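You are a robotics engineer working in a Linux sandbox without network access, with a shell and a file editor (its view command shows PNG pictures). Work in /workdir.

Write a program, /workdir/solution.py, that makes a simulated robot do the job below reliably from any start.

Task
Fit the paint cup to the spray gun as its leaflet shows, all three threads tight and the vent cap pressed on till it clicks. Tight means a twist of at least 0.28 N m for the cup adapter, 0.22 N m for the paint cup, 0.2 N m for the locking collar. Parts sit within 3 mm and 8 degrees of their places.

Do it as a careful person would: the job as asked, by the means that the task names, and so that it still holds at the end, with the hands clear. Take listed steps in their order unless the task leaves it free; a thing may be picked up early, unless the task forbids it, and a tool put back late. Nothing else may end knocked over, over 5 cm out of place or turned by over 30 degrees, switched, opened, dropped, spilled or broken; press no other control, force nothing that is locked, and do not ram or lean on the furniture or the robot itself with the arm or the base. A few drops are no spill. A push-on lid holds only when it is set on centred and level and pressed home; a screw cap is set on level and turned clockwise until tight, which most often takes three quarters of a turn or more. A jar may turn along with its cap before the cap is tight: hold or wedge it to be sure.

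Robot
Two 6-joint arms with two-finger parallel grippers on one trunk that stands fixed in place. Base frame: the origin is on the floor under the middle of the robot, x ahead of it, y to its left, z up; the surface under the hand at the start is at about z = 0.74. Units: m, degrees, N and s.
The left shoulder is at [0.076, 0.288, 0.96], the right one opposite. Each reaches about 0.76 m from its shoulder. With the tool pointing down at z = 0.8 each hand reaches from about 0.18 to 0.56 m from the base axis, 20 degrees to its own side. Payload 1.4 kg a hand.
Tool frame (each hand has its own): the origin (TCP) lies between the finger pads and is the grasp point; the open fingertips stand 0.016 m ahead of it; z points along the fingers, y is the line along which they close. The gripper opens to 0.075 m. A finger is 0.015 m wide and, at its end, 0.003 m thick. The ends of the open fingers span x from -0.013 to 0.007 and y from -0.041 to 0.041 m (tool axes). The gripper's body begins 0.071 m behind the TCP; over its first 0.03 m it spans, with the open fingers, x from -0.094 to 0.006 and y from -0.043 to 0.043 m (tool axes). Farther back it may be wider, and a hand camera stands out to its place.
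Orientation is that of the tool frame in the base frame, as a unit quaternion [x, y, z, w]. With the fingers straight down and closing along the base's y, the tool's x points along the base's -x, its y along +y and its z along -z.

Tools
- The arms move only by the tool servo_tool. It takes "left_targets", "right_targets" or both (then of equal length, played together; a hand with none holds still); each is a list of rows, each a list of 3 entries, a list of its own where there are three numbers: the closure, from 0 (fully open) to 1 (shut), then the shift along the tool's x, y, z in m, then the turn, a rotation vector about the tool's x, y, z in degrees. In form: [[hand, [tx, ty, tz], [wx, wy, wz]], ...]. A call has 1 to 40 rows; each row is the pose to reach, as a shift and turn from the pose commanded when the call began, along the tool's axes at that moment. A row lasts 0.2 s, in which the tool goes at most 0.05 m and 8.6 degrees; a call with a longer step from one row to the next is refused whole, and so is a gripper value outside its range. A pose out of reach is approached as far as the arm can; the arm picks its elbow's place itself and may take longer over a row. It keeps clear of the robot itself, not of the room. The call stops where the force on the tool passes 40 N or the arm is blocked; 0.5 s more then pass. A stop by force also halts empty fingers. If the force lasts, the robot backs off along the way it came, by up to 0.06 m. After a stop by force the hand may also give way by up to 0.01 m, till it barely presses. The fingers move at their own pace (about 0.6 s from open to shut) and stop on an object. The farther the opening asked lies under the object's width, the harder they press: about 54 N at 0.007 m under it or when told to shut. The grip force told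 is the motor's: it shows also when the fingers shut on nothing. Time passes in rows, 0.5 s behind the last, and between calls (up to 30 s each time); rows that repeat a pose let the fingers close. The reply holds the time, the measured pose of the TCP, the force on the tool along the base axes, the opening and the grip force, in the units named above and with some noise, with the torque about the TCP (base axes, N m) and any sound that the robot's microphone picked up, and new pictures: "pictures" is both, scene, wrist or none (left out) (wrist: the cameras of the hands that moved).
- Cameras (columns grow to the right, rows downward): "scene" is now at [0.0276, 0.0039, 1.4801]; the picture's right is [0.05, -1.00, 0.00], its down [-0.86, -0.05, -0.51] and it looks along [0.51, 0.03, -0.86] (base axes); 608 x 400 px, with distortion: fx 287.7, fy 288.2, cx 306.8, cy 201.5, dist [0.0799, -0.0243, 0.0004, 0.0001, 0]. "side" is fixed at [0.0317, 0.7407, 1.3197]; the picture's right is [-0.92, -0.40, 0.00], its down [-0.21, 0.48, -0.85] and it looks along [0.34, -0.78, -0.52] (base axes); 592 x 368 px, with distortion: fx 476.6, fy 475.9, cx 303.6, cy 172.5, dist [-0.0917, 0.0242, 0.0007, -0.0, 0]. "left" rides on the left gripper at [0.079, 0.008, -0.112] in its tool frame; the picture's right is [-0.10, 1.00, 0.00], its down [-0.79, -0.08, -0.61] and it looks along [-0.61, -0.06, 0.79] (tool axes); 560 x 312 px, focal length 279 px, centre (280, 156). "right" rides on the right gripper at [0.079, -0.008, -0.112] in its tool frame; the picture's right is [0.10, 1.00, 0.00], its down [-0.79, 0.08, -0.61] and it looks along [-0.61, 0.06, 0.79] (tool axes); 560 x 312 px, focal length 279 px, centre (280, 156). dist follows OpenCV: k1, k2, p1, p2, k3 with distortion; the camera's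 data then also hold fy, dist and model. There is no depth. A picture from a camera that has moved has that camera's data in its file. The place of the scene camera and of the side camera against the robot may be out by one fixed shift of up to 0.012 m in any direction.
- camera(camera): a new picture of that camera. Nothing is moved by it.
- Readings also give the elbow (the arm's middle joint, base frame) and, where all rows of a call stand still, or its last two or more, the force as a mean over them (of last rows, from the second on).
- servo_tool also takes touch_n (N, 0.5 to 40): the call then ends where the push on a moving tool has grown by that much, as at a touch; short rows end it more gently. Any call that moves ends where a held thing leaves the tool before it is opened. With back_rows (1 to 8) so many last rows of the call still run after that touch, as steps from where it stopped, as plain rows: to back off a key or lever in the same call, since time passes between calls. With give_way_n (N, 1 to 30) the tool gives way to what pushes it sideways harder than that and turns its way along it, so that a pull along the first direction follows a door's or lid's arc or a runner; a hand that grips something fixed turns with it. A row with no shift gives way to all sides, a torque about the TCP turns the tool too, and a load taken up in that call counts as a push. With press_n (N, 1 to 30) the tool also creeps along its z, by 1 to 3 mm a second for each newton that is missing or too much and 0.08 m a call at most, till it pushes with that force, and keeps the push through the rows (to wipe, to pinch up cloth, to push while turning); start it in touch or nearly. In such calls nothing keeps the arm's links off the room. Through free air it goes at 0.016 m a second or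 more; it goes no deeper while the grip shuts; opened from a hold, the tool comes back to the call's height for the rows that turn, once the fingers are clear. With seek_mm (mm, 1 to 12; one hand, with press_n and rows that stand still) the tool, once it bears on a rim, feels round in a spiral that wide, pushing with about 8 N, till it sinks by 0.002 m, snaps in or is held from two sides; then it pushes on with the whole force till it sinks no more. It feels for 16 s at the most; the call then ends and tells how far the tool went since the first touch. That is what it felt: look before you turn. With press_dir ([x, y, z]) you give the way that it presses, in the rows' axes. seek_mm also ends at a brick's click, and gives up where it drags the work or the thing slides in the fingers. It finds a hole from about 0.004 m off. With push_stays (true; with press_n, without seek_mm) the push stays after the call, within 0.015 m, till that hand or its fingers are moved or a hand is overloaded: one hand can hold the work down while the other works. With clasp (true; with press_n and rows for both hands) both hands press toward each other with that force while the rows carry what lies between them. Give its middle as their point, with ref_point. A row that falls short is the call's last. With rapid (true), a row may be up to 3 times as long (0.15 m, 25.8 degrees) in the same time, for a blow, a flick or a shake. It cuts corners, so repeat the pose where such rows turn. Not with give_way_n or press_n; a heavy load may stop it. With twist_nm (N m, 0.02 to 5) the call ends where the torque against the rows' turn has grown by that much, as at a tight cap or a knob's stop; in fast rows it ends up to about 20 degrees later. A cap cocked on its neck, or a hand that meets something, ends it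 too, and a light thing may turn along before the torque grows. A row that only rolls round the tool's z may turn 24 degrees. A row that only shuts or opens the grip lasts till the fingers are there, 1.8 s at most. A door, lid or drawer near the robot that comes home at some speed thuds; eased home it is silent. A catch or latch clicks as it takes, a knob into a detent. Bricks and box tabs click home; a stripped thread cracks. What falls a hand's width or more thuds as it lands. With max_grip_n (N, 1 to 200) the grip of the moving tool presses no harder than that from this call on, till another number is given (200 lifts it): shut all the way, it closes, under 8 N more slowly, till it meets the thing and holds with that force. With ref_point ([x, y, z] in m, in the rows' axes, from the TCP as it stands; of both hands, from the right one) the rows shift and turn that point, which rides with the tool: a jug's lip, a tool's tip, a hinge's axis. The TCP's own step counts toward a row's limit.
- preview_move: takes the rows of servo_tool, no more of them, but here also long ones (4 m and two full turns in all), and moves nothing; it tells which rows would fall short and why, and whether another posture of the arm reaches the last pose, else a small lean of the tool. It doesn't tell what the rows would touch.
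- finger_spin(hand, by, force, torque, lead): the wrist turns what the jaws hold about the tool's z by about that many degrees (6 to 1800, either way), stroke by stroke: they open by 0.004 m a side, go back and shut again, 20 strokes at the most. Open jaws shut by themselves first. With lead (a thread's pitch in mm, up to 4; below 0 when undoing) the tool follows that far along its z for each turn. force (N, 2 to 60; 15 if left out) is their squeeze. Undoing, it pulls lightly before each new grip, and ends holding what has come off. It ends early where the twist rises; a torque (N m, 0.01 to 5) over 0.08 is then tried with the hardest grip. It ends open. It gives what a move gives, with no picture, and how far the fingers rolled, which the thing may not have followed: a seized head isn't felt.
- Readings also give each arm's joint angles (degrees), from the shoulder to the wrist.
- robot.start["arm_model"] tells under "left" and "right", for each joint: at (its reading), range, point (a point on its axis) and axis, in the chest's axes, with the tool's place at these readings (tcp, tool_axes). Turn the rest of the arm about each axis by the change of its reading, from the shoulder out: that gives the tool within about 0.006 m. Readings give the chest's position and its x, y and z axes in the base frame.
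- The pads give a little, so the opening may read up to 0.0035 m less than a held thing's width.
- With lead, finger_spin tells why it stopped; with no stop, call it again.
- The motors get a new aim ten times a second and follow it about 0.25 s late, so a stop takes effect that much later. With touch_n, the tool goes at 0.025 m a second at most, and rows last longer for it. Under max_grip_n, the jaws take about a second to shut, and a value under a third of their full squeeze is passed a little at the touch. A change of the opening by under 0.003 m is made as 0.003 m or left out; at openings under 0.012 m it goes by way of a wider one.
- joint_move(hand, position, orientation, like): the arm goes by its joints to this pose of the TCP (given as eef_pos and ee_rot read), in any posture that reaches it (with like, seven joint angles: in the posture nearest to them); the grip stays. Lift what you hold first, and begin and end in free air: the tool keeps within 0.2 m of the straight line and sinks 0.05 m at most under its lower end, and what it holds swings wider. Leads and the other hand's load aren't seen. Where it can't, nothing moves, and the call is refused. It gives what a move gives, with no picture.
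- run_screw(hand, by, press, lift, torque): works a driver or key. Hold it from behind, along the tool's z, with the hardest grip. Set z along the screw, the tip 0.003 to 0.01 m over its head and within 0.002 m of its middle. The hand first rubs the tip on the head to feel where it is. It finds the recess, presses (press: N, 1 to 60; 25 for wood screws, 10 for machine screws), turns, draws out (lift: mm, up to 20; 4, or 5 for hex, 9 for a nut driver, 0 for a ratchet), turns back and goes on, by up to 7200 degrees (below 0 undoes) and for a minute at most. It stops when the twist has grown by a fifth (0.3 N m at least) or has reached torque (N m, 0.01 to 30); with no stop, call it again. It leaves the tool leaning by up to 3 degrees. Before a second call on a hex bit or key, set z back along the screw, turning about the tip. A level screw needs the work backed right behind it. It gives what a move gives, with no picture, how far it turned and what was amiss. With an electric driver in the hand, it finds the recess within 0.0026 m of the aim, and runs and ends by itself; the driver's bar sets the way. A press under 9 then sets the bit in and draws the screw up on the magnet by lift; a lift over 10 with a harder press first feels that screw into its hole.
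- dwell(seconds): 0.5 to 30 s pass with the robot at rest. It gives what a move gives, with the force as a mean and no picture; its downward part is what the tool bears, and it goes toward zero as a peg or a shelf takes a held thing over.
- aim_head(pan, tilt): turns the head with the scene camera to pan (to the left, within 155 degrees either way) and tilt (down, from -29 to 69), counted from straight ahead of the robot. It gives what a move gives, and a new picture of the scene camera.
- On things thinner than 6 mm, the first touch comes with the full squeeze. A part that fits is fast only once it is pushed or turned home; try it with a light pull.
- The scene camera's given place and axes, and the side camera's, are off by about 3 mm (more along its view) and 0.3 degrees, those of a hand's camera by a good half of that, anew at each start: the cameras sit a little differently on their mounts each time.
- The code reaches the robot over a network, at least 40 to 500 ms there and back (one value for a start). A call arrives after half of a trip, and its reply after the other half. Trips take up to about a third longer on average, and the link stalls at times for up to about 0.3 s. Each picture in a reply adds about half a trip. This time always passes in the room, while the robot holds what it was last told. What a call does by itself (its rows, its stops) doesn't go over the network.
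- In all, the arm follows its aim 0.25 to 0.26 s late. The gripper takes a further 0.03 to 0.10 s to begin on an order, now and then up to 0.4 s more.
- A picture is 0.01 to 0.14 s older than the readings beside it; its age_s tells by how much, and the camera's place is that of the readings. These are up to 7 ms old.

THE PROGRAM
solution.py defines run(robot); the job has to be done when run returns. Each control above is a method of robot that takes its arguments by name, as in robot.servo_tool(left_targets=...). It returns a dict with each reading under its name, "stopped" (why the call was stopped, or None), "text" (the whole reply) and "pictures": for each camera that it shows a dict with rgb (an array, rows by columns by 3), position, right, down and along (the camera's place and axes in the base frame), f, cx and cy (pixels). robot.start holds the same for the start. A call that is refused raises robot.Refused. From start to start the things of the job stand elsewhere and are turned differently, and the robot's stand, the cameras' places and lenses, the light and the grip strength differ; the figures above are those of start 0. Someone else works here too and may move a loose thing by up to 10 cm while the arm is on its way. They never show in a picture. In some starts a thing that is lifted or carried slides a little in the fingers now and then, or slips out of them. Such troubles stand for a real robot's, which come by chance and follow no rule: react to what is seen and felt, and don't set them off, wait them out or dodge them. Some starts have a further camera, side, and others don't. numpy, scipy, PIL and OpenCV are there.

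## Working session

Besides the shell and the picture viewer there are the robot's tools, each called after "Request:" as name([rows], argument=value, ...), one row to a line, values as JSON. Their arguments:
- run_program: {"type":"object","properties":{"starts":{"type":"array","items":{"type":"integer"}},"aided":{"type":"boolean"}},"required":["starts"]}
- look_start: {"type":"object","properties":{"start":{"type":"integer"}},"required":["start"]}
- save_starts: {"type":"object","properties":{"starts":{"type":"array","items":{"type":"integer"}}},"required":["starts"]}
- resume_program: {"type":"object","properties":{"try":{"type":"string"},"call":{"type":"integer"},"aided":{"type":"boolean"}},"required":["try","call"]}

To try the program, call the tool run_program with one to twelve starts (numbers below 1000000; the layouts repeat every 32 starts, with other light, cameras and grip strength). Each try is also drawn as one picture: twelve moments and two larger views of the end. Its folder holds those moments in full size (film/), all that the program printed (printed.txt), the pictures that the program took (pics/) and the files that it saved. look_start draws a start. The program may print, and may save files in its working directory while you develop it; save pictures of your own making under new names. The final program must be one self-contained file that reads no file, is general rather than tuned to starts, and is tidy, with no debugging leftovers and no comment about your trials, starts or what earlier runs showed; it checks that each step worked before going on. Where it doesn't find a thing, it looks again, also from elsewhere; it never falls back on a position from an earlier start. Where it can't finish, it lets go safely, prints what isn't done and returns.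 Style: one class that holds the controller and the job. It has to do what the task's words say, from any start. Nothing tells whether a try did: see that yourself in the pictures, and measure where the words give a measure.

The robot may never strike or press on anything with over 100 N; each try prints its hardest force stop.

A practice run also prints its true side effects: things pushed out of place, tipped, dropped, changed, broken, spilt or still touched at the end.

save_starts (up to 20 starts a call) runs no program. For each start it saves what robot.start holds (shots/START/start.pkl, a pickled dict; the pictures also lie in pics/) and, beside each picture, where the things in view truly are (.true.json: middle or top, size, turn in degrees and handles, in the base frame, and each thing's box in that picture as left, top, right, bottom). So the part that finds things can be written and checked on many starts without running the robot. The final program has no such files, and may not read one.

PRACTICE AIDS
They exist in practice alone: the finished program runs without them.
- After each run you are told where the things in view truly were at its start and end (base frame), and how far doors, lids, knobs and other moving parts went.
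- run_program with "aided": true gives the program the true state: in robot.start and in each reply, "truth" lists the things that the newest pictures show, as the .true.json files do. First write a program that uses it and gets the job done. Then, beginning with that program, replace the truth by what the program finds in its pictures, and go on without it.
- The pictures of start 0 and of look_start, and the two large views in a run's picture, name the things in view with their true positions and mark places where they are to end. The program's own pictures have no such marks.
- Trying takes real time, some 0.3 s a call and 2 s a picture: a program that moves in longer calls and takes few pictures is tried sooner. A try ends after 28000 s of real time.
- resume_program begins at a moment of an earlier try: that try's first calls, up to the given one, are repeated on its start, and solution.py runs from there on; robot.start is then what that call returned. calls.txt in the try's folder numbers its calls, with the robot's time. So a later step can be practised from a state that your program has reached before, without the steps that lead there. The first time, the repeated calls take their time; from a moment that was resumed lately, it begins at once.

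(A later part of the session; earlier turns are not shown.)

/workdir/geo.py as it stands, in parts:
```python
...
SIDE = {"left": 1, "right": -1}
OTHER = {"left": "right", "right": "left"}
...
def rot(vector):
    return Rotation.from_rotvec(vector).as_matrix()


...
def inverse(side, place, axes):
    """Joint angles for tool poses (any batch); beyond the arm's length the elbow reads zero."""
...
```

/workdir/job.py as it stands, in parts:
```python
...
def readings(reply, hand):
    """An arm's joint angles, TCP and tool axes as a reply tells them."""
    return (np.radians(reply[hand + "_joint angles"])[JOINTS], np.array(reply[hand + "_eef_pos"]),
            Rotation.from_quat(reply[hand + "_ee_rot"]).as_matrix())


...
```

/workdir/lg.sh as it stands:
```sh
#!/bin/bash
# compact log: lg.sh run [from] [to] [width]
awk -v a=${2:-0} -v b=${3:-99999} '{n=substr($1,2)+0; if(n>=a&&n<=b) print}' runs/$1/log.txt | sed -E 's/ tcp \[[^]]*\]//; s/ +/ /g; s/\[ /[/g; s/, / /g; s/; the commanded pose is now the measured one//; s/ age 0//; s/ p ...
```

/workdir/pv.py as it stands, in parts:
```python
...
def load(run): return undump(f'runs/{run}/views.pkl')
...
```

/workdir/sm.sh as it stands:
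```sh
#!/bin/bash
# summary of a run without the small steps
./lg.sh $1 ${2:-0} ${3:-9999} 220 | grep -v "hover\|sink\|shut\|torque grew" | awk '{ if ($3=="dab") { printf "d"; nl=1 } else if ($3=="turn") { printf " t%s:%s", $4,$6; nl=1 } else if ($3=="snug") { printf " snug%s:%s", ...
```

View /workdir/tmp/m.png

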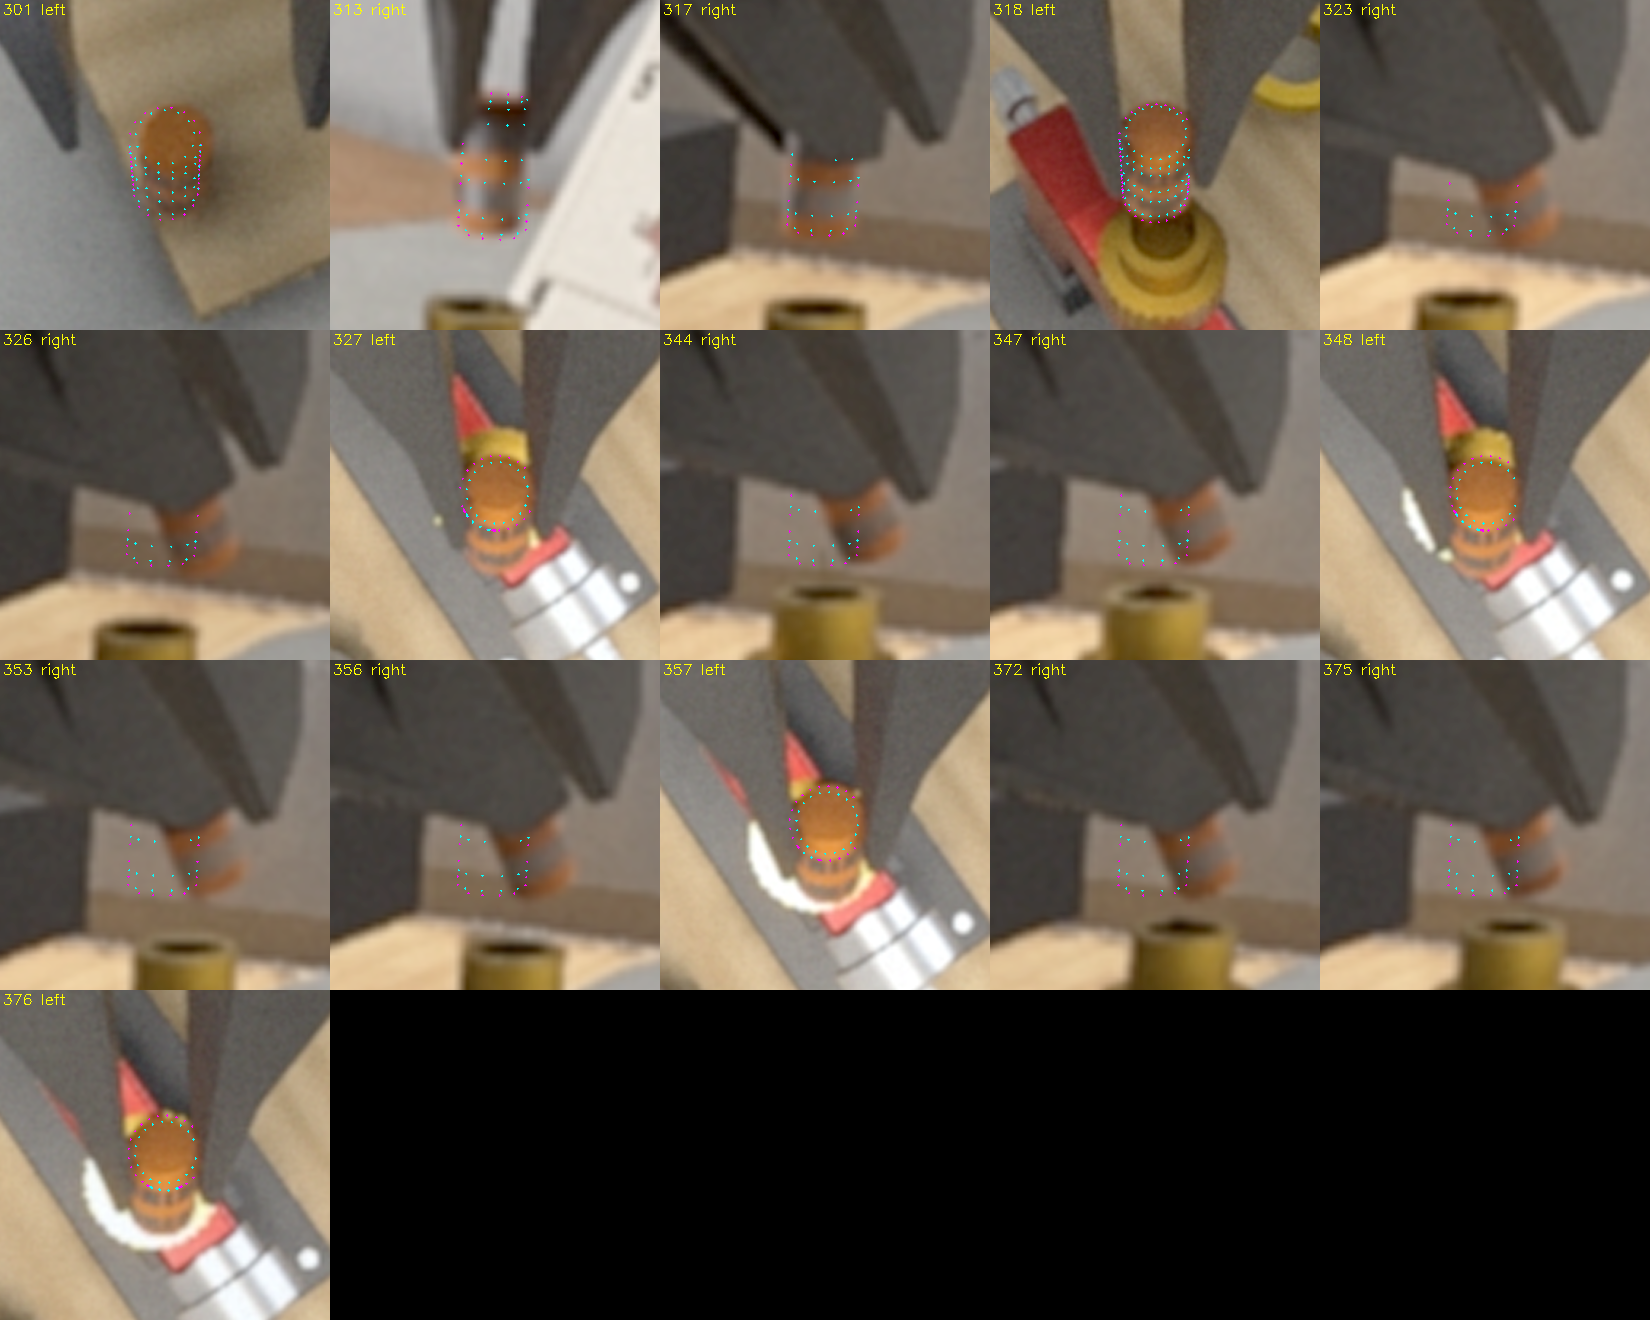

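```bash
cd /workdir && ./sm.sh 022_start2 1 70 140; ./sm.sh 022_start2 567 680 140;  ./sm.sh 022_start2 1060 1255 140
```

```text
[56 68] inlet [493. 51.7 859.7] sup 0.49 873 {'left': array([-0.4 -0.3 -0.1 2.5 -1.  -0.6]) 'right': array([-0.2 0.5 -0.8 -0.7 1.2 2.8])}
[56 68] spot collar 0.79 [-109. 17.9 -95.7] tilt 1 vs truth [1. -1.1 0.3] tilt 0
[56 68] spot lid 0.78 [-111.1 -274.5 -97.9] tilt 1 vs truth [-0.1 2.5 2.1] tilt 0
[56 68] spot strainer 0.82 [-24.3 -253. -105.6] tilt 1 vs truth [-0.3 1. 0.4] tilt 0
[56 68] spot ring 0.78 [-139.6 218.8 -109.7] tilt 1 vs truth [0.4 -1.2 0.3] tilt 0
[56 68] spot cap 0.76 [-22.4 -328.8 -106.5] tilt 2 vs truth [-1.4 2.2 0.5] tilt 0
[56 68] spot adapter 0.76 [-128.5 169.1 -100.7] tilt 1 vs truth [0.5 -0.9 0.3] tilt 0
[56 68] spot filter 0.65 [2.4 285.2 -104.7] tilt 0 vs truth [0.4 -0.8 -2.7] tilt 0
[56 68] spot liner 0.72 [97.3 276.9 -95.4] tilt 1 vs truth [0.3 -1.1 -3.4] tilt 0
[56 68] spot cup 0.48 [137.6 -167.8 -98.5] tilt 91 vs truth [-3.4 1.2 -1.5] tilt 90
[62 106] close cup 0.53 [140. -167.4 -101. ] tilt 91 vs truth [-1. 1.6 -4. ] tilt 90
[62 106] ==== sealing ring real 280
[70 123] close ring 0.86 [-137.3 217.5 -111.2] tilt 1 vs truth [2.7 -2.5 -1.2] tilt 0
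[70 123] plan ring left pitch 15 level 8.8 contact 5.0 cost 2.4 z [8.8 -23.1 -96.9] 

[567 879] inspect cup 0.61 sup 0.76 0.68 at [-0.2 -0.2 -0.2] lean 0.8 gun [0.5 0.2] vs truth [0.7 -0. -0.2] tilt 0
[567 879] ==== cup liner real 1354
[573 888] close liner 0.63 [94.9 277.4 -94.5] tilt 1 vs truth [-2.1 -0.6 -2.5] tilt 0
[573 888] plan liner left pitch 50 level 44.2 contact 9.5 cost 1.8 z [71.1 25.9 -65.4] 
[576 894] sight 0.51 sup 0.58 moved [1. 0.4 -0.4] own [143.8 41. -69.7]
[591 916] line liner own 0.40 0 0.8 sup 0.64 0.56 at [0.2 2.8 46.3] lean 0.3 gun [0.7 0.4] vs truth [1.7 1.4 -0.2] tilt 0
d
[604 935] line liner own 0.37 0 0.0 sup 0.61 0.59 at [0.9 -0.4 32.3] lean 2.8 gun [1.5 0.1] vs truth [0.5 1.2 -0.2] tilt 2
[614 949] line liner own 0.43 0 0.0 sup 0.59 0.58 at [1.9 0.7 32.4] lean 0.3 gun [1.1 0. ] vs truth [0.8 0.8 -0.1] tilt 0
[625 964] inspect liner 0.28 sup 0.61 0.28 at [1.5 3.8 1.1] lean 1.5 gun [1.2 -0.2] vs truth [5.8 1. -24.4] tilt 17
[631 973] spot liner NONE 2
[640 983] spot liner 0.27 [140. 73.2 -95.1] tilt 15 vs truth [143. 71.2 -191.1] tilt 17
[646 1013] close liner 0.22 [170.6 79.8 -86.9] tilt 147 vs truth [173.6 77.8 -182.9] tilt 17
[672 1046] spot liner 0.30 [-181.5 350.6 -92.5] tilt 8 vs truth [-178.5 348.6 -188.5] tilt 17
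[680 1086] close liner 0.20 [-173.1 370. -92.7] tilt 11 vs truth [-170.1 368. -188.7] tilt 17

[1077 1909] PREVIEW right hand would fall short: row 1 (row 1: the arm can't take that pose from this posture; short by 0.006 m and 1.0 degr
[1078 1909] PREVIEW right hand would fall short: row 1 (row 1: the arm can't take that pose from this posture; short by 0.006 m and 1.0 degr
[1079 1909] PREVIEW right hand would fall short: row 1 (row 1: the arm can't take that pose from this posture; short by 0.006 m and 1.0 degr
[1080 1909] PREVIEW right hand would fall short: row 1 2 (row 1: the arm can't take that pose from this posture; short by 0.007 m and 1.0 de
[1081 1909] PREVIEW right hand would fall short: row 1 2 (row 1: the arm can't take that pose from this posture; short by 0.007 m and 1.0 de
[1082 1909] PREVIEW right hand would fall short: row 1 (row 1: the arm can't take that pose from this posture; short by 0.005 m and 1.0 degr
[1083 1909] PREVIEW right hand would fall short: row 1 (row 1: the arm can't take that pose from this posture; short by 0.004 m and 1.0 degr
[1084 1909] PREVIEW right hand would fall short: row 1 (row 1: the arm can't take that pose from this posture; short by 0.004 m and 1.0 degr
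[1085 1909] PREVIEW right hand would fall short: row 1 (row 1: the arm can't take that pose from this posture; short by 0.004 m and 1.0 degr
[1086 1909] PREVIEW right hand would fall short: row 1 (row 1: the arm can't take that pose from this posture; short by 0.005 m and 1.0 degr
[1087 1909] PREVIEW right hand would fall short: row 1 2 (row 1: the arm can't take that pose from this posture; short by 0.006 m and 1.0 de
[1088 1909] PREVIEW right hand would fall short: row 1 (row 1: the arm can't take that pose from this posture; short by 0.005 m and 1.0 degr
[1089 1909] PREVIEW right hand would fall short: row 1 (row 1: the arm can't take that pose from this posture; short by 0.004 m and 1.0 degr
[1090 1909] PREVIEW right hand would fall short: row 1 (row 1: the arm can't take that pose from this posture; short by 0.004 m and 1.0 degr
[1091 1909] PREVIEW right hand would fall short: row 1 (row 1: the arm can't take that pose from this posture; short by 0.004 m and 1.0 degr
[1092 1909] PREVIEW right hand would fall short: row 1 2 (row 1: the arm can't take that pose from this posture; short by 0.005 m and 1.0 de
[1093 1909] PREVIEW right hand would fall short: row 1 2 (row 1: the arm can't take that pose from this posture; short by 0.009 m and 1.0 de
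[1094 1909] PREVIEW right hand would fall short: row 1 (row 1: the arm can't take that pose from this posture; short by 0.007 m and 1.0 degr
[1109 1931] spot liner 0.22 [129.7 -168.5 -95.9] tilt 12 vs truth [132.7 -173.5 -193.9] tilt 46
[1115 1970] close liner 0.19 [130.3 -174.5 -97.7] tilt 5 vs truth [133.3 -179.5 -195.7] tilt 46
[1115 1970] SETBACK the cup liner was not found
[1123 1985] inspect liner 0.26 sup 0.64 0.24 at [1.4 2.8 3.9] lean 0.8 gun [1. 0.] vs truth [5.4 -2.3 -23.6] tilt 46
[1125 1988] > heard: thud
[1149 2016] spot liner 0.61 [-39.1 97.3 -91.3] tilt 180 vs truth [0.9 1.3 1.7] tilt 180
[1157 2042] close liner 0.52 [-38.9 96.7 -92.6] tilt 180 vs truth [1.1 0.7 0.4] tilt 180
[1157 2042] gone liner 0.40
[1157 2042] plan liner left pitch -130 level 33.9 contact 6.5 cost 11.0 z [71.7 -26.9 -64.3] GOAL [-82.1 248.8 -86.3] [0. 100. 0.]
[1160 2065] sight 0.34 sup 0.44 moved [2.7 -1. -0.6] own [159.2 -63.1 -28.7]
[1186 2100] close liner 0.62 [-91.7 251. -89.1] tilt 85 vs truth [1.3 2. 1.9] tilt 85
[1186 2100] plan liner left pitch 50 level 44.2 contact 9.5 cost 1.8 z [1.1 -57.7 -81.7] 
[1189 2107] sight 0.59 sup 0.67 moved [-0. 0.1 0.5] own [14. -41.6 -174. ]
[1204 2133] line liner own 0.43 0 2.0 sup 0.50 0.53 at [-4.3 -2.3 44.3] lean 1.4 gun [0.5 0.6] vs truth [1.1 -2.5 -0.2] tilt 1
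[1213 2144] line liner own 0.42 0 1.4 sup 0.60 0.55 at [0.6 -5.4 45.1] lean 1.9 gun [0.4 1.9] vs truth [1.3 -1.4 0.6] tilt 1
[1222 2157] line liner own 0.41 0 0.0 sup 0.61 0.56 at [0.5 0.1 43.4] lean 0.5 gun [0.5 2.1] vs truth [1.4 -0.9 0.9] tilt 2
d
[1242 2185] line liner own 0.41 0 0.0 sup 0.63 0.60 at [2.1 2.1 1. ] lean 2.2 gun [0.5 1.7] vs truth [1. -0.3 0.5] tilt 4
[1253 2198] inspect liner 0.72 sup 0.46 0.78 at [0.4 -0.8 1.5] lean 1.4 gun [-0.1 0.9] vs truth [-0.2 -0. 2. ] tilt 0
[1253 2198] ==== paint strainer real 3145
```

```bash
cd /workdir && ./sm.sh 022_start2 1589 1720 140; ./lg.sh 022_start2 1645 1660 140
```

```text
[1589 2696] inspect collar 0.75 sup 0.64 0.79 at [0.2 -0.3 -0.2] lean 0.2 gun [1.2 0.2] vs truth [2.1 0.1 -0.2] tilt 0
[1589 2696] ==== vent cap real 4000
[1597 2708] close cap 0.79 [-23.7 -329. -105.7] tilt 1 vs truth [-2.7 2. 1.3] tilt 0
[1597 2708] plan cap right pitch 50 level 11.2 contact 9.5 cost 2.0 z [71.5 26.5 -64.7] 
[1600 2715] sight 0.63 sup 0.71 moved [0.7 0.1 -0.4] own [133.7 53.4 -55.8]
[1616 2737] line cap own 0.47 0 1.6 sup 0.65 0.66 at [-0.6 -1.8 29.6] lean 0.7 gun [1. 0.4] vs truth [2. 1.2 0.3] tilt 1
d
[1632 2759] line cap own 0.42 0 2.4 sup 0.68 0.65 at [1. 0.2 4.2] lean 1.6 gun [1.4 0.4] vs truth [1. 0.1 -0.1] tilt 2
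[1643 2774] inspect cap 0.80 sup 0.67 0.74 at [0.3 0.1 1.6] lean 0.7 gun [1.5 0.1] vs truth [1.7 -0.6 0.3] tilt 0
[1646 2778] sight 0.55 sup 0.66 moved [-0.5 0.4 0.8] own [91.3 -87.4 -118.3]
 p3 p6 p9 p12 p15 p18 p21
[1656 2792] > heard: snap
 p24 p27 p30 p33
[1660 2798] > stopped in row 4 (left hand): the arm was blocked (hand on something outside)
 p36
[1667 2808] inspect cap 0.77 sup 0.71 0.73 at [-0.9 0.3 0.5] lean 0.4 gun [1.2 0.2] vs truth [2.7 -0.3 0.2] tilt 0
[1670 2812] sight 0.57 sup 0.69 moved [-0.5 0.5 1. ] own [93.7 -84.4 -114.2]
 p3 p6 p9 p12 p15 p18 p21 p24 p27 p30 p33 p36
[1694 2849] inspect cap 0.00 sup 0.00 0.00 at [0.5 0.1 -0. ] lean 1.3 gun [0. 0.] vs truth [-0.3 0.1 -0.3] tilt 0
[1700 2858] spot cap NONE 2
[1709 2873] spot cap NONE 5

[1646 2778] sight 0.55 sup 0.66 moved [-0.5 0.4 0.8] own [91.3 -87.4 -118.3]
[1649 2782] press 3 [-0.4 1.3 0.5] lag [5. -2.1 14.4] F [1.2 -1.8 5.1] T [0.04 0.04 -0.01] w 0.0 21.1
[1650 2784] press 6 [-1.9 1.8 -1.1] lag [9.3 -5.5 26.2] F [0.8 -0.3 5.5] T [0.01 0.0 -0.01] w 0.0 20.4
[1651 2785] press 9 [-2.1 1.7 -2.1] lag [15.3 -9.5 38.1] F [0.4 0.5 8.8] T [0.01 0.0 0.0] w 0.0 20.7
[1652 2787] press 12 [-2.7 1.8 -3.2] lag [21.2 -13.5 49.4] F [-0.5 0.2 10.5] T [-0.02 0.0 -0.02] w 0.0 20.7
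[1653 2788] press 15 [-3.5 2.4 -4.1] lag [27.4 -17.1 60.2] F [-0.3 1.5 12.9] T [0.03 -0.01 -0.03] w 0.0 21.5
[1654 2790] press 18 [-3.8 2.7 -5.3] lag [34.2 -21.3 70.3] F [-1.1 0.8 16.5] T [-0.03 -0.01 -0.03] w 0.0 21.0
[1655 2791] press 21 [-5.3 2.7 -7. ] lag [40.2 -25.9 79.1] F [0.6 -0.1 20.2] T [0.03 0.0 0.0] w 0.0 20.9
[1656 2792] > heard: snap
[1656 2792] press 24 [-4.4 3.3 -8.7] lag [48.7 -30.1 87.5] F [0.6 -0.2 21.8] T [-0.04 -0.02 0.0] w 0.0 21.0
[1657 2794] press 27 [-4.7 3. -12.9] lag [56.3 -35.2 92.8] F [-0.5 0.4 22.8] T [-0.05 0.0 0.0] w 0.0 20.4
[1658 2795] press 30 [-5.2 3.4 -14.8] lag [63.8 -39.7 99.8] F [-0.4 -1.2 25.6] T [-0.04 -0.03 0.0] w 0.0 21.3
[1659 2797] press 33 [-5.3 3.7 -15.3] lag [71.9 -44.5 107.5] F [0.5 -0.3 29.6] T [-0.07 -0.06 -0.03] w 0.0 20.6
[1660 2798] > stopped in row 4 (left hand): the arm was blocked (hand on something outside)
[1660 2798] press 36 [3.6 -1.2 0.2] lag [0. 0. 0.] F [-0.3 0.4 0.3] T [-0.04 -0.01 0.0] w 0.0 21.4
```

```bash
cd /workdir && ./lg.sh 022_start2 591 616 150; python - <<'EOF'
import pickle
def J(run,a,b,h):
    C=pickle.load(open(f'runs/{run}/calls.pkl','rb'))
    for i in range(a-1,b):
        c=C[i]; r=c[2]
        if c[0]!='preview': print(i+1,c[0][:5],r['clock'],h,r[h+'_joint angles'],r[h+'_eef_pos'],r[h+'_ft_force'],[ (k[0],len(v)) for k,v in c[1].items() if k.endswith('targets')])
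J('022_start2',1680,1696,'left')
J('022_start2',1040,1080,'right')
J('022_start4',436,450,'left')
EOF
```

```text
[591 916] line liner own 0.40 0 0.8 sup 0.64 0.56 at [0.2 2.8 46.3] lean 0.3 gun [0.7 0.4] vs truth [1.7 1.4 -0.2] tilt 0
[592 919] hover part [0.7 -0.7 45.8] lag [-0.3 2.3 1.1] F [0.1 0.6 -0.1] T [-0.02 0.0 -0.02] w 0.0475 20.9
[593 921] hover part [0.7 -0.3 40. ] lag [-0.2 1.7 3. ] F [0.0 -0.3 0.1] T [0.02 0.0 -0.02] w 0.0475 20.6
[594 922] hover part [0.5 0. 37.8] lag [-0. 1.4 2.8] F [-1.5 -0.3 0.2] T [0.04 -0.03 0.0] w 0.0475 20.6
[595 924] dab 0 part [3.2 -1.2 33.4] lag [2. 0.4 5.3] F [0.4 0.2 2.1] T [0.04 0.01 -0.05] w 0.0475 20.9
[596 926] sink 8.5 part [4. -0.6 31.9] lag [3.5 0.7 13.8] F [-0.3 0.8 4.2] T [-0.01 0.01 -0.02] w 0.0475 21.4
[604 935] line liner own 0.37 0 0.0 sup 0.61 0.59 at [0.9 -0.4 32.3] lean 2.8 gun [1.5 0.1] vs truth [0.5 1.2 -0.2] tilt 2
[606 939] sink 9.2 part [2.6 0.2 32.3] lag [1.2 1.3 10.5] F [-1.6 1.4 4.3] T [0.02 0.02 -0.02] w 0.0475 20.6
[614 949] line liner own 0.43 0 0.0 sup 0.59 0.58 at [1.9 0.7 32.4] lean 0.3 gun [1.1 0. ] vs truth [0.8 0.8 -0.1] tilt 0
1680 servo 2826.0 left [29.3, 35.0, 0.0, 54.4, 61.9, 85.8, -9.7] [0.4881, 0.0544, 1.0076] [0.1, -0.3, 19.8] [('l', 4)]
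1681 servo 2827.5 left [29.2, 35.0, 0.0, 54.5, 61.9, 85.7, -9.7] [0.4878, 0.0551, 1.0066] [0.3, -1.7, 21.9] [('l', 4)]
1682 servo 2828.9 left [29.2, 35.3, 0.0, 55.1, 61.5, 85.7, -9.7] [0.4878, 0.0547, 1.0014] [0.4, -0.2, 25.0] [('l', 4)]
1683 servo 2830.4 left [29.3, 35.2, 0.0, 55.4, 61.3, 85.6, -9.7] [0.4871, 0.0541, 1.0008] [0.8, -1.4, 27.3] [('l', 4)]
1684 servo 2831.9 left [29.3, 35.3, 0.0, 55.4, 61.3, 85.6, -9.7] [0.4872, 0.0544, 0.9997] [-0.8, -0.5, 30.1] [('l', 4)]
1685 servo 2834.0 left [29.3, 35.4, 0.0, 52.7, 61.0, 85.6, -9.6] [0.4947, 0.0492, 1.0146] [0.2, -0.4, 5.0] [('l', 4)]
1686 servo 2835.4 left [29.3, 35.8, 0.0, 52.2, 61.5, 85.6, -9.7] [0.4953, 0.05, 1.0136] [0.5, 0.2, 7.7] [('l', 4)]
1687 servo 2838.7 left [29.0, 17.1, 0.0, 65.5, 40.2, 84.2, -9.3] [0.5024, 0.0436, 1.1369] [1.3, -1.2, 1.1] [('l', 13)]
1688 servo 2840.2 left [28.8, 16.1, 0.0, 61.4, 45.2, 84.0, -9.3] [0.4914, 0.0508, 1.1586] [-0.5, 0.2, -2.2] [('l', 4)]
1690 servo 2842.8 left [23.7, -1.7, 0.0, 94.8, 17.6, 72.4, -15.6] [0.4711, 0.0773, 1.1475] [-0.3, -0.1, -0.5] [('l', 9)]
1691 servo 2843.7 left [23.7, -1.7, 0.0, 94.8, 17.6, 72.4, -15.6] [0.471, 0.0773, 1.1475] [0.2, 0.2, 0.3] [('l', 1)]
1693 servo 2848.0 left [44.2, 12.6, 0.0, 70.2, 45.7, 132.0, 57.0] [0.4568, 0.0302, 1.1508] [-1.4, 1.8, -2.8] [('l', 17)]
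1694 servo 2848.9 left [44.2, 12.7, 0.0, 70.0, 45.8, 132.0, 57.2] [0.457, 0.0304, 1.151] [0.2, 0.6, -0.9] [('l', 1)]
1696 servo 2852.2 left [35.4, 11.8, 0.0, 64.5, 46.9, 108.6, 30.0] [0.4674, 0.0505, 1.1726] [-1.8, 0.0, -1.4] [('l', 11)]
1041 servo 1857.1 right [-7.0, -6.8, 0.0, 109.9, 67.2, 87.5, -10.1] [0.2968, -0.3295, 0.9807] [-0.7, 0.8, -0.6] [('r', 18)]
1043 servo 1859.1 right [-7.0, -6.8, 0.0, 109.9, 67.3, 87.6, -9.9] [0.2967, -0.3297, 0.9807] [1.1, -0.9, 0.7] [('l', 6)]
1044 servo 1860.0 right [-7.0, -6.8, 0.0, 109.9, 67.3, 87.6, -9.9] [0.2966, -0.3297, 0.9807] [0.7, -0.2, -1.1] [('l', 1)]
1046 servo 1863.7 right [-7.1, -6.8, 0.0, 109.9, 67.3, 87.6, -9.9] [0.2966, -0.3298, 0.9807] [-0.5, 0.8, 0.5] [('l', 14)]
1047 servo 1864.6 right [-7.1, -6.8, 0.0, 109.9, 67.3, 87.6, -9.9] [0.2966, -0.3298, 0.9807] [-0.2, 0.0, 0.0] [('l', 1)]
1049 servo 1867.1 right [-7.1, -6.8, 0.0, 109.9, 67.3, 87.6, -9.9] [0.2965, -0.3298, 0.9807] [-0.3, 1.0, -0.1] [('l', 8)]
1050 servo 1867.9 right [-7.1, -6.8, 0.0, 109.9, 67.3, 87.6, -9.9] [0.2965, -0.3298, 0.9807] [1.2, -0.4, 0.3] [('l', 1)]
1052 servo 1872.1 right [-7.1, -6.8, 0.0, 109.9, 67.3, 87.6, -9.9] [0.2965, -0.3298, 0.9806] [-0.2, 0.3, 0.8] [('l', 16)]
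1053 servo 1873.0 right [-7.1, -6.8, 0.0, 109.9, 67.3, 87.6, -9.9] [0.2965, -0.3298, 0.9806] [0.6, -0.8, 0.2] [('l', 1)]
1055 servo 1876.2 right [-7.1, -6.8, 0.0, 109.9, 67.3, 87.6, -9.9] [0.2965, -0.3299, 0.9806] [0.8, 0.8, -0.1] [('l', 11)]
1056 servo 1877.0 right [-7.1, -6.8, 0.0, 109.9, 67.3, 87.6, -9.9] [0.2965, -0.3298, 0.9806] [0.1, 0.3, -0.2] [('l', 1)]
1058 servo 1880.8 right [-7.1, -6.8, 0.0, 109.9, 67.3, 87.6, -9.9] [0.2965, -0.3298, 0.9806] [-0.3, 0.2, 0.6] [('l', 14)]
1059 servo 1881.6 right [-7.1, -6.8, 0.0, 109.9, 67.3, 87.6, -9.9] [0.2965, -0.3299, 0.9806] [0.0, 0.5, 0.4] [('l', 1)]
1061 servo 1884.2 right [-7.1, -6.8, 0.0, 109.9, 67.3, 87.6, -9.9] [0.2965, -0.3298, 0.9806] [0.2, -0.3, 0.6] [('l', 8)]
1062 servo 1885.1 right [-7.1, -6.8, 0.0, 109.9, 67.3, 87.6, -9.9] [0.2965, -0.3299, 0.9806] [0.2, -0.5, 0.5] [('l', 1)]
1064 servo 1889.6 right [-7.1, -6.8, 0.0, 109.9, 67.3, 87.6, -9.9] [0.2965, -0.3299, 0.9806] [0.3, -0.1, -0.5] [('l', 18)]
1065 servo 1890.6 right [-7.1, -6.8, 0.0, 109.9, 67.3, 87.6, -9.9] [0.2965, -0.3299, 0.9806] [0.4, -1.2, -0.6] [('l', 1)]
1067 servo 1895.3 right [-7.1, -6.8, 0.0, 109.9, 67.3, 87.6, -9.9] [0.2965, -0.3299, 0.9806] [-1.2, -0.3, -0.8] [('l', 19)]
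1069 servo 1898.4 right [33.7, 20.9, 0.0, 111.5, 27.9, 84.4, -16.1] [0.3711, -0.0877, 0.8447] [1.4, -0.5, 0.3] [('r', 10)]
1070 servo 1899.2 right [33.7, 20.9, 0.0, 111.5, 27.9, 84.4, -16.1] [0.3711, -0.0879, 0.8445] [-0.6, 0.8, -0.9] [('r', 1)]
1072 servo 1902.9 right [44.1, 33.7, 0.0, 90.9, 51.8, 109.2, 76.7] [0.3629, -0.0267, 0.845] [0.0, -0.6, -0.4] [('r', 14)]
1073 servo 1903.8 right [44.1, 33.7, 0.0, 90.8, 51.9, 109.2, 76.6] [0.3629, -0.0264, 0.8455] [0.0, -0.7, 0.6] [('r', 1)]
1075 servo 1908.0 right [22.1, 71.2, 0.0, 21.4, 69.1, 80.6, -27.4] [0.573, -0.0847, 0.8529] [-2.9, -0.5, 0.1] [('r', 15)]
1076 servo 1908.9 right [22.0, 71.1, 0.0, 20.5, 69.1, 80.6, -27.3] [0.5757, -0.0834, 0.8575] [0.1, -0.4, 0.0] [('r', 1)]
436 servo 833.8 left [-5.1, 0.5, 0.0, 104.0, 74.1, 89.9, -9.3] [0.2954, 0.3279, 0.9797] [0.5, -0.3, 0.2] [('r', 19)]
438 servo 837.3 left [16.0, 56.7, 0.0, 53.8, 58.3, 88.0, -11.6] [0.537, 0.1664, 0.8303] [-1.2, 0.2, 0.4] [('l', 11)]
439 servo 838.5 left [16.0, 56.7, 0.0, 54.1, 57.5, 88.0, -11.6] [0.5393, 0.1659, 0.8299] [0.6, -0.5, 1.2] [('l', 1)]
441 servo 842.6 left [18.5, 71.3, 0.0, 28.1, 82.4, 108.8, 60.8] [0.5323, 0.16, 0.8208] [2.9, -1.6, 0.4] [('l', 13)]
442 servo 843.8 left [18.6, 72.2, 0.0, 27.5, 82.0, 108.8, 60.8] [0.5341, 0.1593, 0.8155] [3.7, -1.4, -0.1] [('l', 1)]
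444 servo 850.9 left [14.9, 8.5, 0.0, 114.5, 68.6, 109.6, 107.4] [0.3163, 0.2485, 0.8958] [-1.8, 0.6, -0.8] [('l', 10)]
446 servo 854.9 left [48.1, 26.2, 0.0, 78.2, 70.6, 127.4, 63.7] [0.3719, 0.0571, 0.9631] [-0.8, 1.5, -0.1] [('l', 13)]
447 servo 856.0 left [48.1, 26.2, 0.0, 78.2, 70.6, 127.4, 63.7] [0.372, 0.057, 0.9633] [-0.5, 0.8, 0.3] [('l', 1)]
449 servo 861.0 left [23.6, 14.8, 0.0, 95.6, 50.4, 61.6, -44.8] [0.3931, 0.098, 0.9543] [1.5, -0.5, 1.2] [('l', 17)]
450 servo 862.2 left [23.4, 14.8, 0.0, 95.6, 50.4, 61.6, -44.8] [0.3936, 0.0989, 0.9541] [-0.1, -0.6, -0.2] [('l', 1)]
```

```bash
cd /workdir && cat > q1.py <<'EOF'
from devj import *
import glob,sys
for run in sorted(glob.glob('runs/%s_*'%sys.argv[1])):
    C=pickle.load(open(f'{run}/calls.pkl','rb'))
    for i,c in enumerate(C):
        r=c[2]
        if c[0]=='servo_tool' and r['stopped'] and 'blocked' in r['stopped'] and 'outside' not in r['stopped']:
            h=[k[:-8] for k in c[1] if k.endswith('targets')][0]; rows=c[1][h+'_targets']; p,A=c[3][h]; n=int(r['stopped'].split('row ')[1].split()[0])
            Q=[np.degrees(inverse(SIDE[h],p+A@np.array(t),A@rot(np.radians(w)))) for _,t,w in rows]
            print(run[5:],i+1,h,r['stopped'][11:75],len(rows)); print('    at',r[h+'_joint angles'],r[h+'_eef_pos'],r[h+'_ft_force'],r[h+'_torque'],'other',r[OTHER[h]+'_joint angles'],r[OTHER[h]+'_eef_pos'],r[OTHER[h]+'_ft_force']); print('    rows',Q[max(0,n-3)],Q[n-1],Q[-1],'dt',r['clock']-C[i-1][2]['clock'])
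EOF
python q1.py 022; python - <<'EOF'
import pickle
C=pickle.load(open('/workdir/runs/022_start2/calls.pkl','rb'))
print(C[1684][2]['text']); print(C[1684][1])
EOF
```

```text
022_start17 76 right row 17 (left hand): the arm was blocked (arm near the other arm) 17
    at [4.0, 27.7, 0.0, 79.1, 71.1, 41.8, -82.1] [0.4487, -0.1775, 0.9629] [0.2, -0.7, 0.8] [-0.01, 0.02, -0.01] other [50.3, 45.1, 0.0, 58.7, 69.6, 105.1, -93.3] [0.4372, -0.0207, 0.925] [0.1, -1.0, 0.5]
    rows [  4.1  27.9  78.6  71.6  41.3 -82.8] [  5.1  31.1  75.7  72.   37.1 -89.6] [  5.1  31.1  75.7  72.   37.1 -89.6] dt 4.299999999999983
022_start4 444 left row 10 (left hand): the arm was blocked (hand on the robot's bod 10
    at [14.9, 8.5, 0.0, 114.5, 68.6, 109.6, 107.4] [0.3163, 0.2485, 0.8958] [-1.8, 0.6, -0.8] [-0.05, -0.03, 0.0] other [-6.9, -8.0, 0.0, 110.9, 67.3, 88.7, -6.5] [0.2914, -0.3292, 0.9812] [0.2, -0.3, 0.7]
    rows [ 15.4  17.6 102.   74.3 109.2 102.3] [ 15.    9.8 112.6  73.2 109.3 108.2] [ 15.    9.8 112.6  73.2 109.3 108.2] dt 7.100000000000023
022_start4 569 left row 10 (left hand): the arm was blocked; the commanded pose is n 10
    at [47.8, 22.9, 0.0, 81.8, 66.1, 129.0, 63.2] [0.3782, 0.0597, 0.971] [-1.2, 1.6, -0.4] [-0.02, -0.01, 0.01] other [-7.0, -7.6, 0.0, 110.6, 67.3, 88.9, -6.4] [0.2927, -0.3302, 0.9806] [0.5, -0.5, -0.4]
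    rows [ 43.2  31.1  73.5  67.7 124.5  61. ] [ 48.5  24.9  79.8  69.1 128.5  63.6] [ 48.5  24.9  79.8  69.1 128.5  63.6] dt 7.0
022_start4 694 left row 10 (left hand): the arm was blocked; the commanded pose is n 10
    at [48.3, 23.6, 0.0, 81.0, 67.4, 128.2, 63.5] [0.3732, 0.0566, 0.9686] [-1.2, 0.8, -1.1] [-0.01, -0.01, 0.03] other [-6.8, -7.4, 0.0, 110.4, 67.2, 89.3, -5.9] [0.294, -0.3303, 0.981] [-0.9, -0.5, 0.8]
    rows [ 44.9  29.8  75.5  65.1 126.5  62. ] [ 48.5  24.   80.7  69.2 128.5  63.7] [ 48.5  24.   80.7  69.2 128.5  63.7] dt 6.900000000000091
022_start4 842 left row 11 (left hand): the arm was blocked; the commanded pose is n 11
    at [15.1, 9.7, 0.0, 114.3, 73.5, 110.2, 108.0] [0.2969, 0.2545, 0.8958] [-0.7, -0.2, -0.5] [0.02, 0.03, 0.02] other [-6.8, -7.2, 0.0, 110.2, 67.1, 89.5, -5.5] [0.2951, -0.3306, 0.981] [-0.9, 0.7, 0.9]
    rows [ 15.1  16.3 103.1  73.8 109.1 100.2] [ 14.7   8.9 113.   73.6 109.3 107.9] [ 14.7   8.9 113.   73.6 109.3 107.9] dt 6.7000000000000455
022_start4 857 left row 1 (left hand): the arm was blocked; the commanded pose is no 1
    at [26.3, 50.8, 0.0, 48.1, 75.2, 108.7, 57.5] [0.4961, 0.1045, 0.9042] [-2.7, 1.6, -0.9] [-0.03, -0.05, -0.02] other [-6.8, -7.2, 0.0, 110.3, 67.1, 89.5, -5.5] [0.295, -0.3306, 0.981] [-0.2, 0.3, 0.7]
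    rows [ 26.8  53.1  49.2  76.2 108.3  57.4] [ 26.8  53.1  49.2  76.2 108.3  57.4] [ 26.8  53.1  49.2  76.2 108.3  57.4] dt 1.6000000000001364
022_start4 967 left row 9 (left hand): the arm was blocked; the commanded pose is no 9
    at [48.1, 20.8, 0.0, 83.1, 65.0, 130.4, 63.7] [0.3783, 0.0614, 0.9804] [-1.6, 1.6, -0.6] [0.03, 0.0, -0.01] other [-6.4, -6.9, 0.0, 109.9, 67.1, 89.7, -5.1] [0.2966, -0.3297, 0.9809] [0.6, 0.4, 0.4]
    rows [ 42.8  32.   71.3  70.8 124.9  62.9] [ 48.7  24.5  80.3  69.2 128.6  63.9] [ 48.7  24.5  80.3  69.2 128.6  63.9] dt 6.300000000000182
022_start4 996 left row 11 (left hand): the arm was blocked; the commanded pose is n 11
    at [15.9, 10.1, 0.0, 114.5, 70.6, 109.6, 108.5] [0.3063, 0.2468, 0.8902] [-0.6, 0.3, -1.4] [0.03, -0.04, -0.01] other [-6.5, -6.8, 0.0, 109.9, 67.1, 89.7, -5.2] [0.2968, -0.33, 0.981] [-0.3, 0.2, 0.4]
    rows [ 15.6  17.5 102.7  73.3 109.  100.7] [ 15.2   9.8 113.2  72.8 109.3 108.4] [ 15.2   9.8 113.2  72.8 109.3 108.4] dt 7.199999999999818
022_start4 1063 left row 13 (left hand): the arm was blocked (hand on the robot's bod 13
    at [2.6, 11.7, 0.0, 121.6, 57.4, 109.4, 107.4] [0.3212, 0.3035, 0.8514] [-2.1, -0.3, -0.3] [-0.02, 0.0, 0.03] other [-6.6, -6.7, 0.0, 109.8, 67.2, 89.6, -5.3] [0.2968, -0.3301, 0.9806] [-0.7, -1.0, -0.6]
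    rows [  4.1  19.4 111.5  62.3 109.1 101.3] [  2.4  13.7 121.2  60.5 109.4 107.6] [  2.4  13.7 121.2  60.5 109.4 107.6] dt 7.299999999999727
clock: 2834.0
left_eef_pos: [0.4947, 0.0492, 1.0146]
left_ee_rot: [0.331, 0.905, -0.082, 0.256]
left_ft_force: [0.2, -0.4, 5.0]
left_torque: [0.02, -0.01, 0.0]
left_grip_width: 0.0
left_finger_force: 41.4
left_joint angles: [29.3, 35.4, 0.0, 52.7, 61.0, 85.6, -9.6]
left_elbow: [0.2111, 0.2151, 1.1751]
right_eef_pos: [0.2938, -0.3276, 0.9808]
right_ee_rot: [-0.027, 0.995, 0.006, 0.094]
right_ft_force: [0.3, 0.0, -0.5]
right_torque: [0.03, 0.02, 0.03]
right_grip_width: 0.0162
right_finger_force: 0.1
right_joint angles: [-6.5, -8.4, 0.0, 111.2, 66.5, 87.8, -9.4]
right_elbow: [0.0419, -0.2981, 1.2209]
left joints allow a turn about the tool's z of: [110.0, -130.0]
chest position: [-0.0002, -0.0, 0.9599]
chest axes: [[1.0, 0.0, 0.0001], [0.0, 1.0, 0.0], [-0.0001, 0.0, 1.0]]
head pan, tilt: [13.7, 65.0]
stops so far: 1
{'left_targets': [[1.0, [0.003167412931914415, -0.0002589247442910526, 0.0027979906916028785], [0.12239070167467589, 0.9903483263976661, -0.05051319785379683]], [1.0, [0.006350807439171124, -0.0005239500676809888, 0.005529123942420683], [0.24479773804085045, 1.9807858188971623, -0.1003036697692975]], [1.0, [0.0095489554042952, -0.0007948739912969052, 0.00819337082167592], [0.36722709778596535, 2.971308580456444, -0.14937109260809014]], [1.0, [0.0095489554042952, -0.0007948739912969052, 0.00819337082167592], [0.36722709778596535, 2.971308580456444, -0.14937109260809014]]]}
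```

```bash
cd /workdir && cat > q2.py <<'EOF'
from devj import *
import sys
def lags(run,a,b,h):
    C=pickle.load(open(f'runs/{run}/calls.pkl','rb'))
    for i in range(a-1,min(b,len(C)-1)):
        c=C[i]; r=c[2]
        if c[0]=='servo_tool' and h+'_targets' in c[1]:
            p,A=c[3][h]; _,t,w=c[1][h+'_targets'][-1]; p,A=p+A@np.array(t),A@rot(np.radians(w)); q,P,R=readings(r,h)
            print(i+1,len(c[1][h+'_targets']),'dt %.1f'%(r['clock']-C[i-1][2]['clock']),'cmd',np.degrees(inverse(SIDE[h],p,A)),'dq',np.degrees(q-inverse(SIDE[h],p,A)),'lag',(P-p)*1000,r[h+'_ft_force'],(r['stopped'] or '')[-70:-45])
if __name__=='__main__': lags(sys.argv[1],int(sys.argv[2]),int(sys.argv[3]),sys.argv[4])
EOF
python q2.py 022_start4 408 462 left; python q2.py 022_start4 835 862 left; python - <<'EOF'
from devj import *
import glob
for run in sorted(glob.glob('runs/022_*')):
    C=pickle.load(open(f'{run}/calls.pkl','rb')); L={'left':[],'right':[]}
    for i,c in enumerate(C):
        for h in L:
            if c[0]=='servo_tool' and h+'_targets' in c[1] and len(c[1][h+'_targets'])>7 and not c[2]['stopped'] and i<900:
                p,A=c[3][h]; _,t,w=c[1][h+'_targets'][-1]; L[h].append((np.linalg.norm(readings(c[2],h)[1]-p-A@np.array(t))*1000,c[2]['clock']-C[i-1][2]['clock']-0.2*len(c[1][h+'_targets'])))
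    print(run,[ (np.percentile(np.array(v)[:,0],[50,90,100]),np.percentile(np.array(v)[:,1],[50,90])) for v in L.values()])
EOF
```

```text
413 6 dt 2.6 cmd [ 44.3   2.7 111.   29.1 114.8  18.2] dq [-0.1  0.2  0.4  1.2 -0.1  0. ] lag [-4.3  5.  -6. ] [-1.0, -0.2, 0.2] 
414 1 dt 1.1 cmd [ 44.3   2.7 111.   29.1 114.8  18.2] dq [-0.1  0.2  0.4  0.6 -0.1 -0.1] lag [-2.5  3.6 -5. ] [-0.5, 0.1, 0.1] 
416 15 dt 4.6 cmd [ 20.8  28.9  72.8  74.3  51.9 -75. ] dq [ 0.3  0.4 -0.5  0.6  0.6  0.3] lag [-0.9 -0.1 -1.2] [-2.4, 1.1, -1.3] 
417 1 dt 1.3 cmd [ 20.8  28.9  72.8  74.3  51.9 -75. ] dq [ 0.3  0.3 -0.5  0.6  0.6  0.3] lag [-0.9 -0.2 -0.9] [-0.8, -0.1, 0.0] 
419 16 dt 5.0 cmd [ -5.3  -0.5 104.7  74.1  89.6  -9.2] dq [ 0.3  1.  -0.8  0.   0.2 -0.2] lag [ 3.9 -0.3 -0.6] [1.5, 0.1, 1.0] 
438 11 dt 3.5 cmd [ 16.1  56.4  55.3  56.3  87.8 -11.4] dq [-0.1  0.3 -1.5  2.   0.2 -0.2] lag [-1.5  2.   3.1] [-1.2, 0.2, 0.4] 
439 1 dt 1.2 cmd [ 16.1  56.4  55.3  56.3  87.8 -11.4] dq [-0.1  0.3 -1.2  1.2  0.2 -0.2] lag [0.8 1.5 2.7] [0.6, -0.5, 1.2] 
441 13 dt 4.1 cmd [ 18.7  68.7  30.6  80.2 108.9  61.4] dq [-0.2  2.6 -2.5  2.2 -0.1 -0.6] lag [ -5.1   3.2 -10.4] [2.9, -1.6, 0.4] 
442 1 dt 1.2 cmd [ 18.7  68.7  30.6  80.2 108.9  61.4] dq [-0.1  3.5 -3.1  1.8 -0.1 -0.6] lag [ -3.3   2.5 -15.7] [3.7, -1.4, -0.1] 
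444 10 dt 7.1 cmd [ 15.    9.8 112.6  73.2 109.3 108.2] dq [-0.1 -1.3  1.9 -4.6  0.3 -0.8] lag [ 9.4 -1.6 -4.2] [-1.8, 0.6, -0.8] (hand on the robot's body
446 13 dt 4.0 cmd [ 48.8  25.4  79.3  69.3 128.6  63.9] dq [-0.7  0.8 -1.1  1.3 -1.2 -0.2] lag [-0.   2.4 -1.9] [-0.8, 1.5, -0.1] 
447 1 dt 1.1 cmd [ 48.8  25.4  79.3  69.3 128.6  63.9] dq [-0.7  0.8 -1.1  1.3 -1.2 -0.2] lag [ 0.1  2.3 -1.7] [-0.5, 0.8, 0.3] 
449 17 dt 5.0 cmd [ 23.6  13.3  97.3  48.5  61.6 -44.8] dq [ 0.   1.5 -1.7  1.9  0.   0. ] lag [ 0.  -0.  -2.4] [1.5, -0.5, 1.2] 
450 1 dt 1.2 cmd [ 23.6  13.3  97.3  48.5  61.6 -44.8] dq [-0.2  1.5 -1.7  1.9  0.   0. ] lag [ 0.5  0.9 -2.6] [-0.1, -0.6, -0.2] 
452 8 dt 3.5 cmd [ 15.4  59.5  48.4  62.9  79.8 -35. ] dq [ 0.4  1.2 -2.9  3.5 -0.   0.1] lag [-5.2 -2.   3.3] [-0.7, -0.3, 0.2] 
453 1 dt 1.1 cmd [ 15.4  59.5  48.4  62.9  79.8 -35. ] dq [ 0.4  1.1 -2.9  2.6 -0.   0.1] lag [-1.6 -3.3  3.8] [1.1, -0.4, -0.1] 
455 14 dt 4.4 cmd [ 18.7  65.   37.6  73.4 106.8  49. ] dq [-0.2  3.7 -5.5  4.3 -0.2 -0.4] lag [-3.8  2.9 -7.5] [-1.8, 0.8, -0.1] 
456 1 dt 1.2 cmd [ 18.7  65.   37.6  73.4 106.8  49. ] dq [-0.2  3.8 -5.8  4.1 -0.2 -0.4] lag [-2.3  2.4 -7.4] [2.2, -0.8, 0.9] 
458 6 dt 5.6 cmd [ 24.1  53.6  43.3  80.7 107.9  54.5] dq [-0.3  1.2 -2.4  1.1  0.1 -0.2] lag [3.5 1.7 0.1] [-0.8, 0.6, -0.7] 
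459 1 dt 1.2 cmd [ 24.1  53.6  43.3  80.7 107.9  54.5] dq [-0.4  1.2 -1.8  1.9 -0.1 -0.2] lag [-1.6  3.8 -1.5] [-2.3, 1.1, -0.6] 
461 16 dt 4.8 cmd [  7.8  43.8  66.5  65.1  74.7 -54.5] dq [ 0.1  1.5 -1.6  1.6  0.3  0.3] lag [-1.4 -0.3 -4.2] [4.1, 0.2, 0.4] 
462 1 dt 1.2 cmd [  7.8  43.8  66.5  65.1  74.7 -54.5] dq [ 0.2  1.5 -1.5  1.5  0.4  0.4] lag [-1.6 -0.6 -4.5] [0.2, -0.2, -0.5] 
836 5 dt 28.2 cmd [ 15.5  58.2  50.7  60.2  83.6 -23.3] dq [ 0.4 -0.3 -0.   0.8  1.  -0.4] lag [-2.3  1.   2.3] [2.5, -0.3, 0.2] 
837 1 dt 1.1 cmd [ 15.5  58.2  50.7  60.2  83.6 -23.3] dq [ 0.2  0.  -0.5  0.8  0.9 -0.5] lag [-0.5  1.8  2. ] [1.0, 0.5, 0.5] 
839 13 dt 4.3 cmd [ 18.4  65.3  36.5  74.1 106.8  48.7] dq [-0.1  0.9 -1.   1.2  0.5 -0.5] lag [-2.5  4.1 -3.7] [1.7, -0.4, 1.2] 
840 1 dt 1.2 cmd [ 18.4  65.3  36.5  74.1 106.8  48.7] dq [-0.1  0.9 -0.9  1.2  0.5 -0.5] lag [-2.8  4.1 -3.9] [1.4, -0.6, 1.4] 
842 11 dt 6.7 cmd [ 14.7   8.9 113.   73.6 109.3 107.9] dq [ 0.4  0.8  1.3 -0.1  0.9  0.1] lag [-7.   2.3 -7. ] [-0.7, -0.2, -0.5] hand): the arm was blocke
844 13 dt 4.0 cmd [ 48.9  24.5  79.9  69.6 128.6  64. ] dq [-0.7 -0.  -1.6  0.6  0.2  0.2] lag [5.8 0.5 7.4] [-1.3, 1.7, -1.0] 
845 1 dt 1.2 cmd [ 48.9  24.5  79.9  69.6 128.6  64. ] dq [-0.5 -0.  -1.5  0.5  0.5 -0. ] lag [5.8 0.4 7.5] [-0.4, 1.0, -0.3] 
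847 15 dt 4.6 cmd [ 26.4   7.7 104.1  41.3  69.5 -31. ] dq [-0.1  0.4 -1.4  0.2  0.4  0.2] lag [ 5.8 -1.3  5.2] [0.9, -0.3, 0.0] 
848 1 dt 1.1 cmd [ 26.4   7.7 104.1  41.3  69.5 -31. ] dq [-0.1  0.4 -1.5  0.3  0.4  0.2] lag [ 5.8 -1.3  5.2] [0.1, -0.2, -0.4] 
850 8 dt 3.4 cmd [ 16.7  61.3  44.6  62.   88.  -10.9] dq [ 0.   2.5 -6.2  4.1  0.2  0.1] lag [ 3.8 -1.3  6.3] [1.7, -0.1, 0.2] 
851 1 dt 1.2 cmd [ 16.7  61.3  44.6  62.   88.  -10.9] dq [ 0.   3.9 -6.6  3.4  0.1 -0. ] lag [ 5.4 -1.6 -3.7] [4.1, -0.4, 0.5] 
853 13 dt 4.3 cmd [ 23.4  66.5  35.7  75.2 119.   64.7] dq [-0.6  3.3 -8.9  4.2 -0.2 -0.4] lag [10.   1.1 10.2] [-1.9, 1.0, -0.2] 
854 1 dt 1.1 cmd [ 23.4  66.5  35.7  75.2 119.   64.7] dq [-0.5  4.8 -9.8  4.7 -0.2 -0.3] lag [7.7 1.2 0.3] [4.0, -1.8, -1.1] 
856 5 dt 5.2 cmd [ 26.8  53.1  49.2  76.2 108.3  57.4] dq [-0.4  0.1 -3.5  0.8  0.3  0. ] lag [11.2 -0.  13.4] [-2.9, 0.9, -0.4] 
857 1 dt 1.6 cmd [ 26.8  53.1  49.2  76.2 108.3  57.4] dq [-0.5 -2.3 -1.1 -1.   0.4  0.1] lag [12.5 -0.3 22.7] [-2.7, 1.6, -0.9] hand): the arm was blocke
859 15 dt 4.6 cmd [ 10.2  41.3  70.3  60.2  78.3 -40.1] dq [-0.2 -0.7 -1.8 -0.1 -0.1  0.4] lag [10.  -1.1 13.4] [3.4, 0.0, 0.7] 
860 1 dt 1.1 cmd [ 10.2  41.3  70.3  60.2  78.3 -40.1] dq [-0.2 -0.6 -1.8 -0.1 -0.1  0.4] lag [ 9.9 -1.3 13. ] [1.3, -0.3, -0.5] 
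862 4 dt 2.4 cmd [  8.3  46.8  60.7  67.8  74.9 -54. ] dq [-0.4 -1.4 -1.4 -0.1 -0.6  0.3] lag [ 8.   0.  16.8] [-0.7, 0.3, 0.1] 
runs/022_start1 [(array([ 4.1, 10.2, 10.9]), array([0.7, 1.8])), (array([2.2, 4.2, 6.6]), array([0.8, 2.4]))]
runs/022_start17 [(array([4.4, 6.5, 8.1]), array([0.9, 2.8])), (array([2.6, 4.2, 6.1]), array([1. , 1.7]))]
runs/022_start2 [(array([3.1, 6.1, 7.6]), array([1. , 2.3])), (array([ 4.9,  6.8, 12.7]), array([1. , 4.1]))]
runs/022_start31 [(array([ 6. , 10.4, 13.6]), array([0.7, 1. ])), (array([2. , 3.4, 4.8]), array([0.8, 2.1]))]Traceback (most recent call last):
  File "<stdin>", line 8, in <module>
KeyError: 'clock'
```

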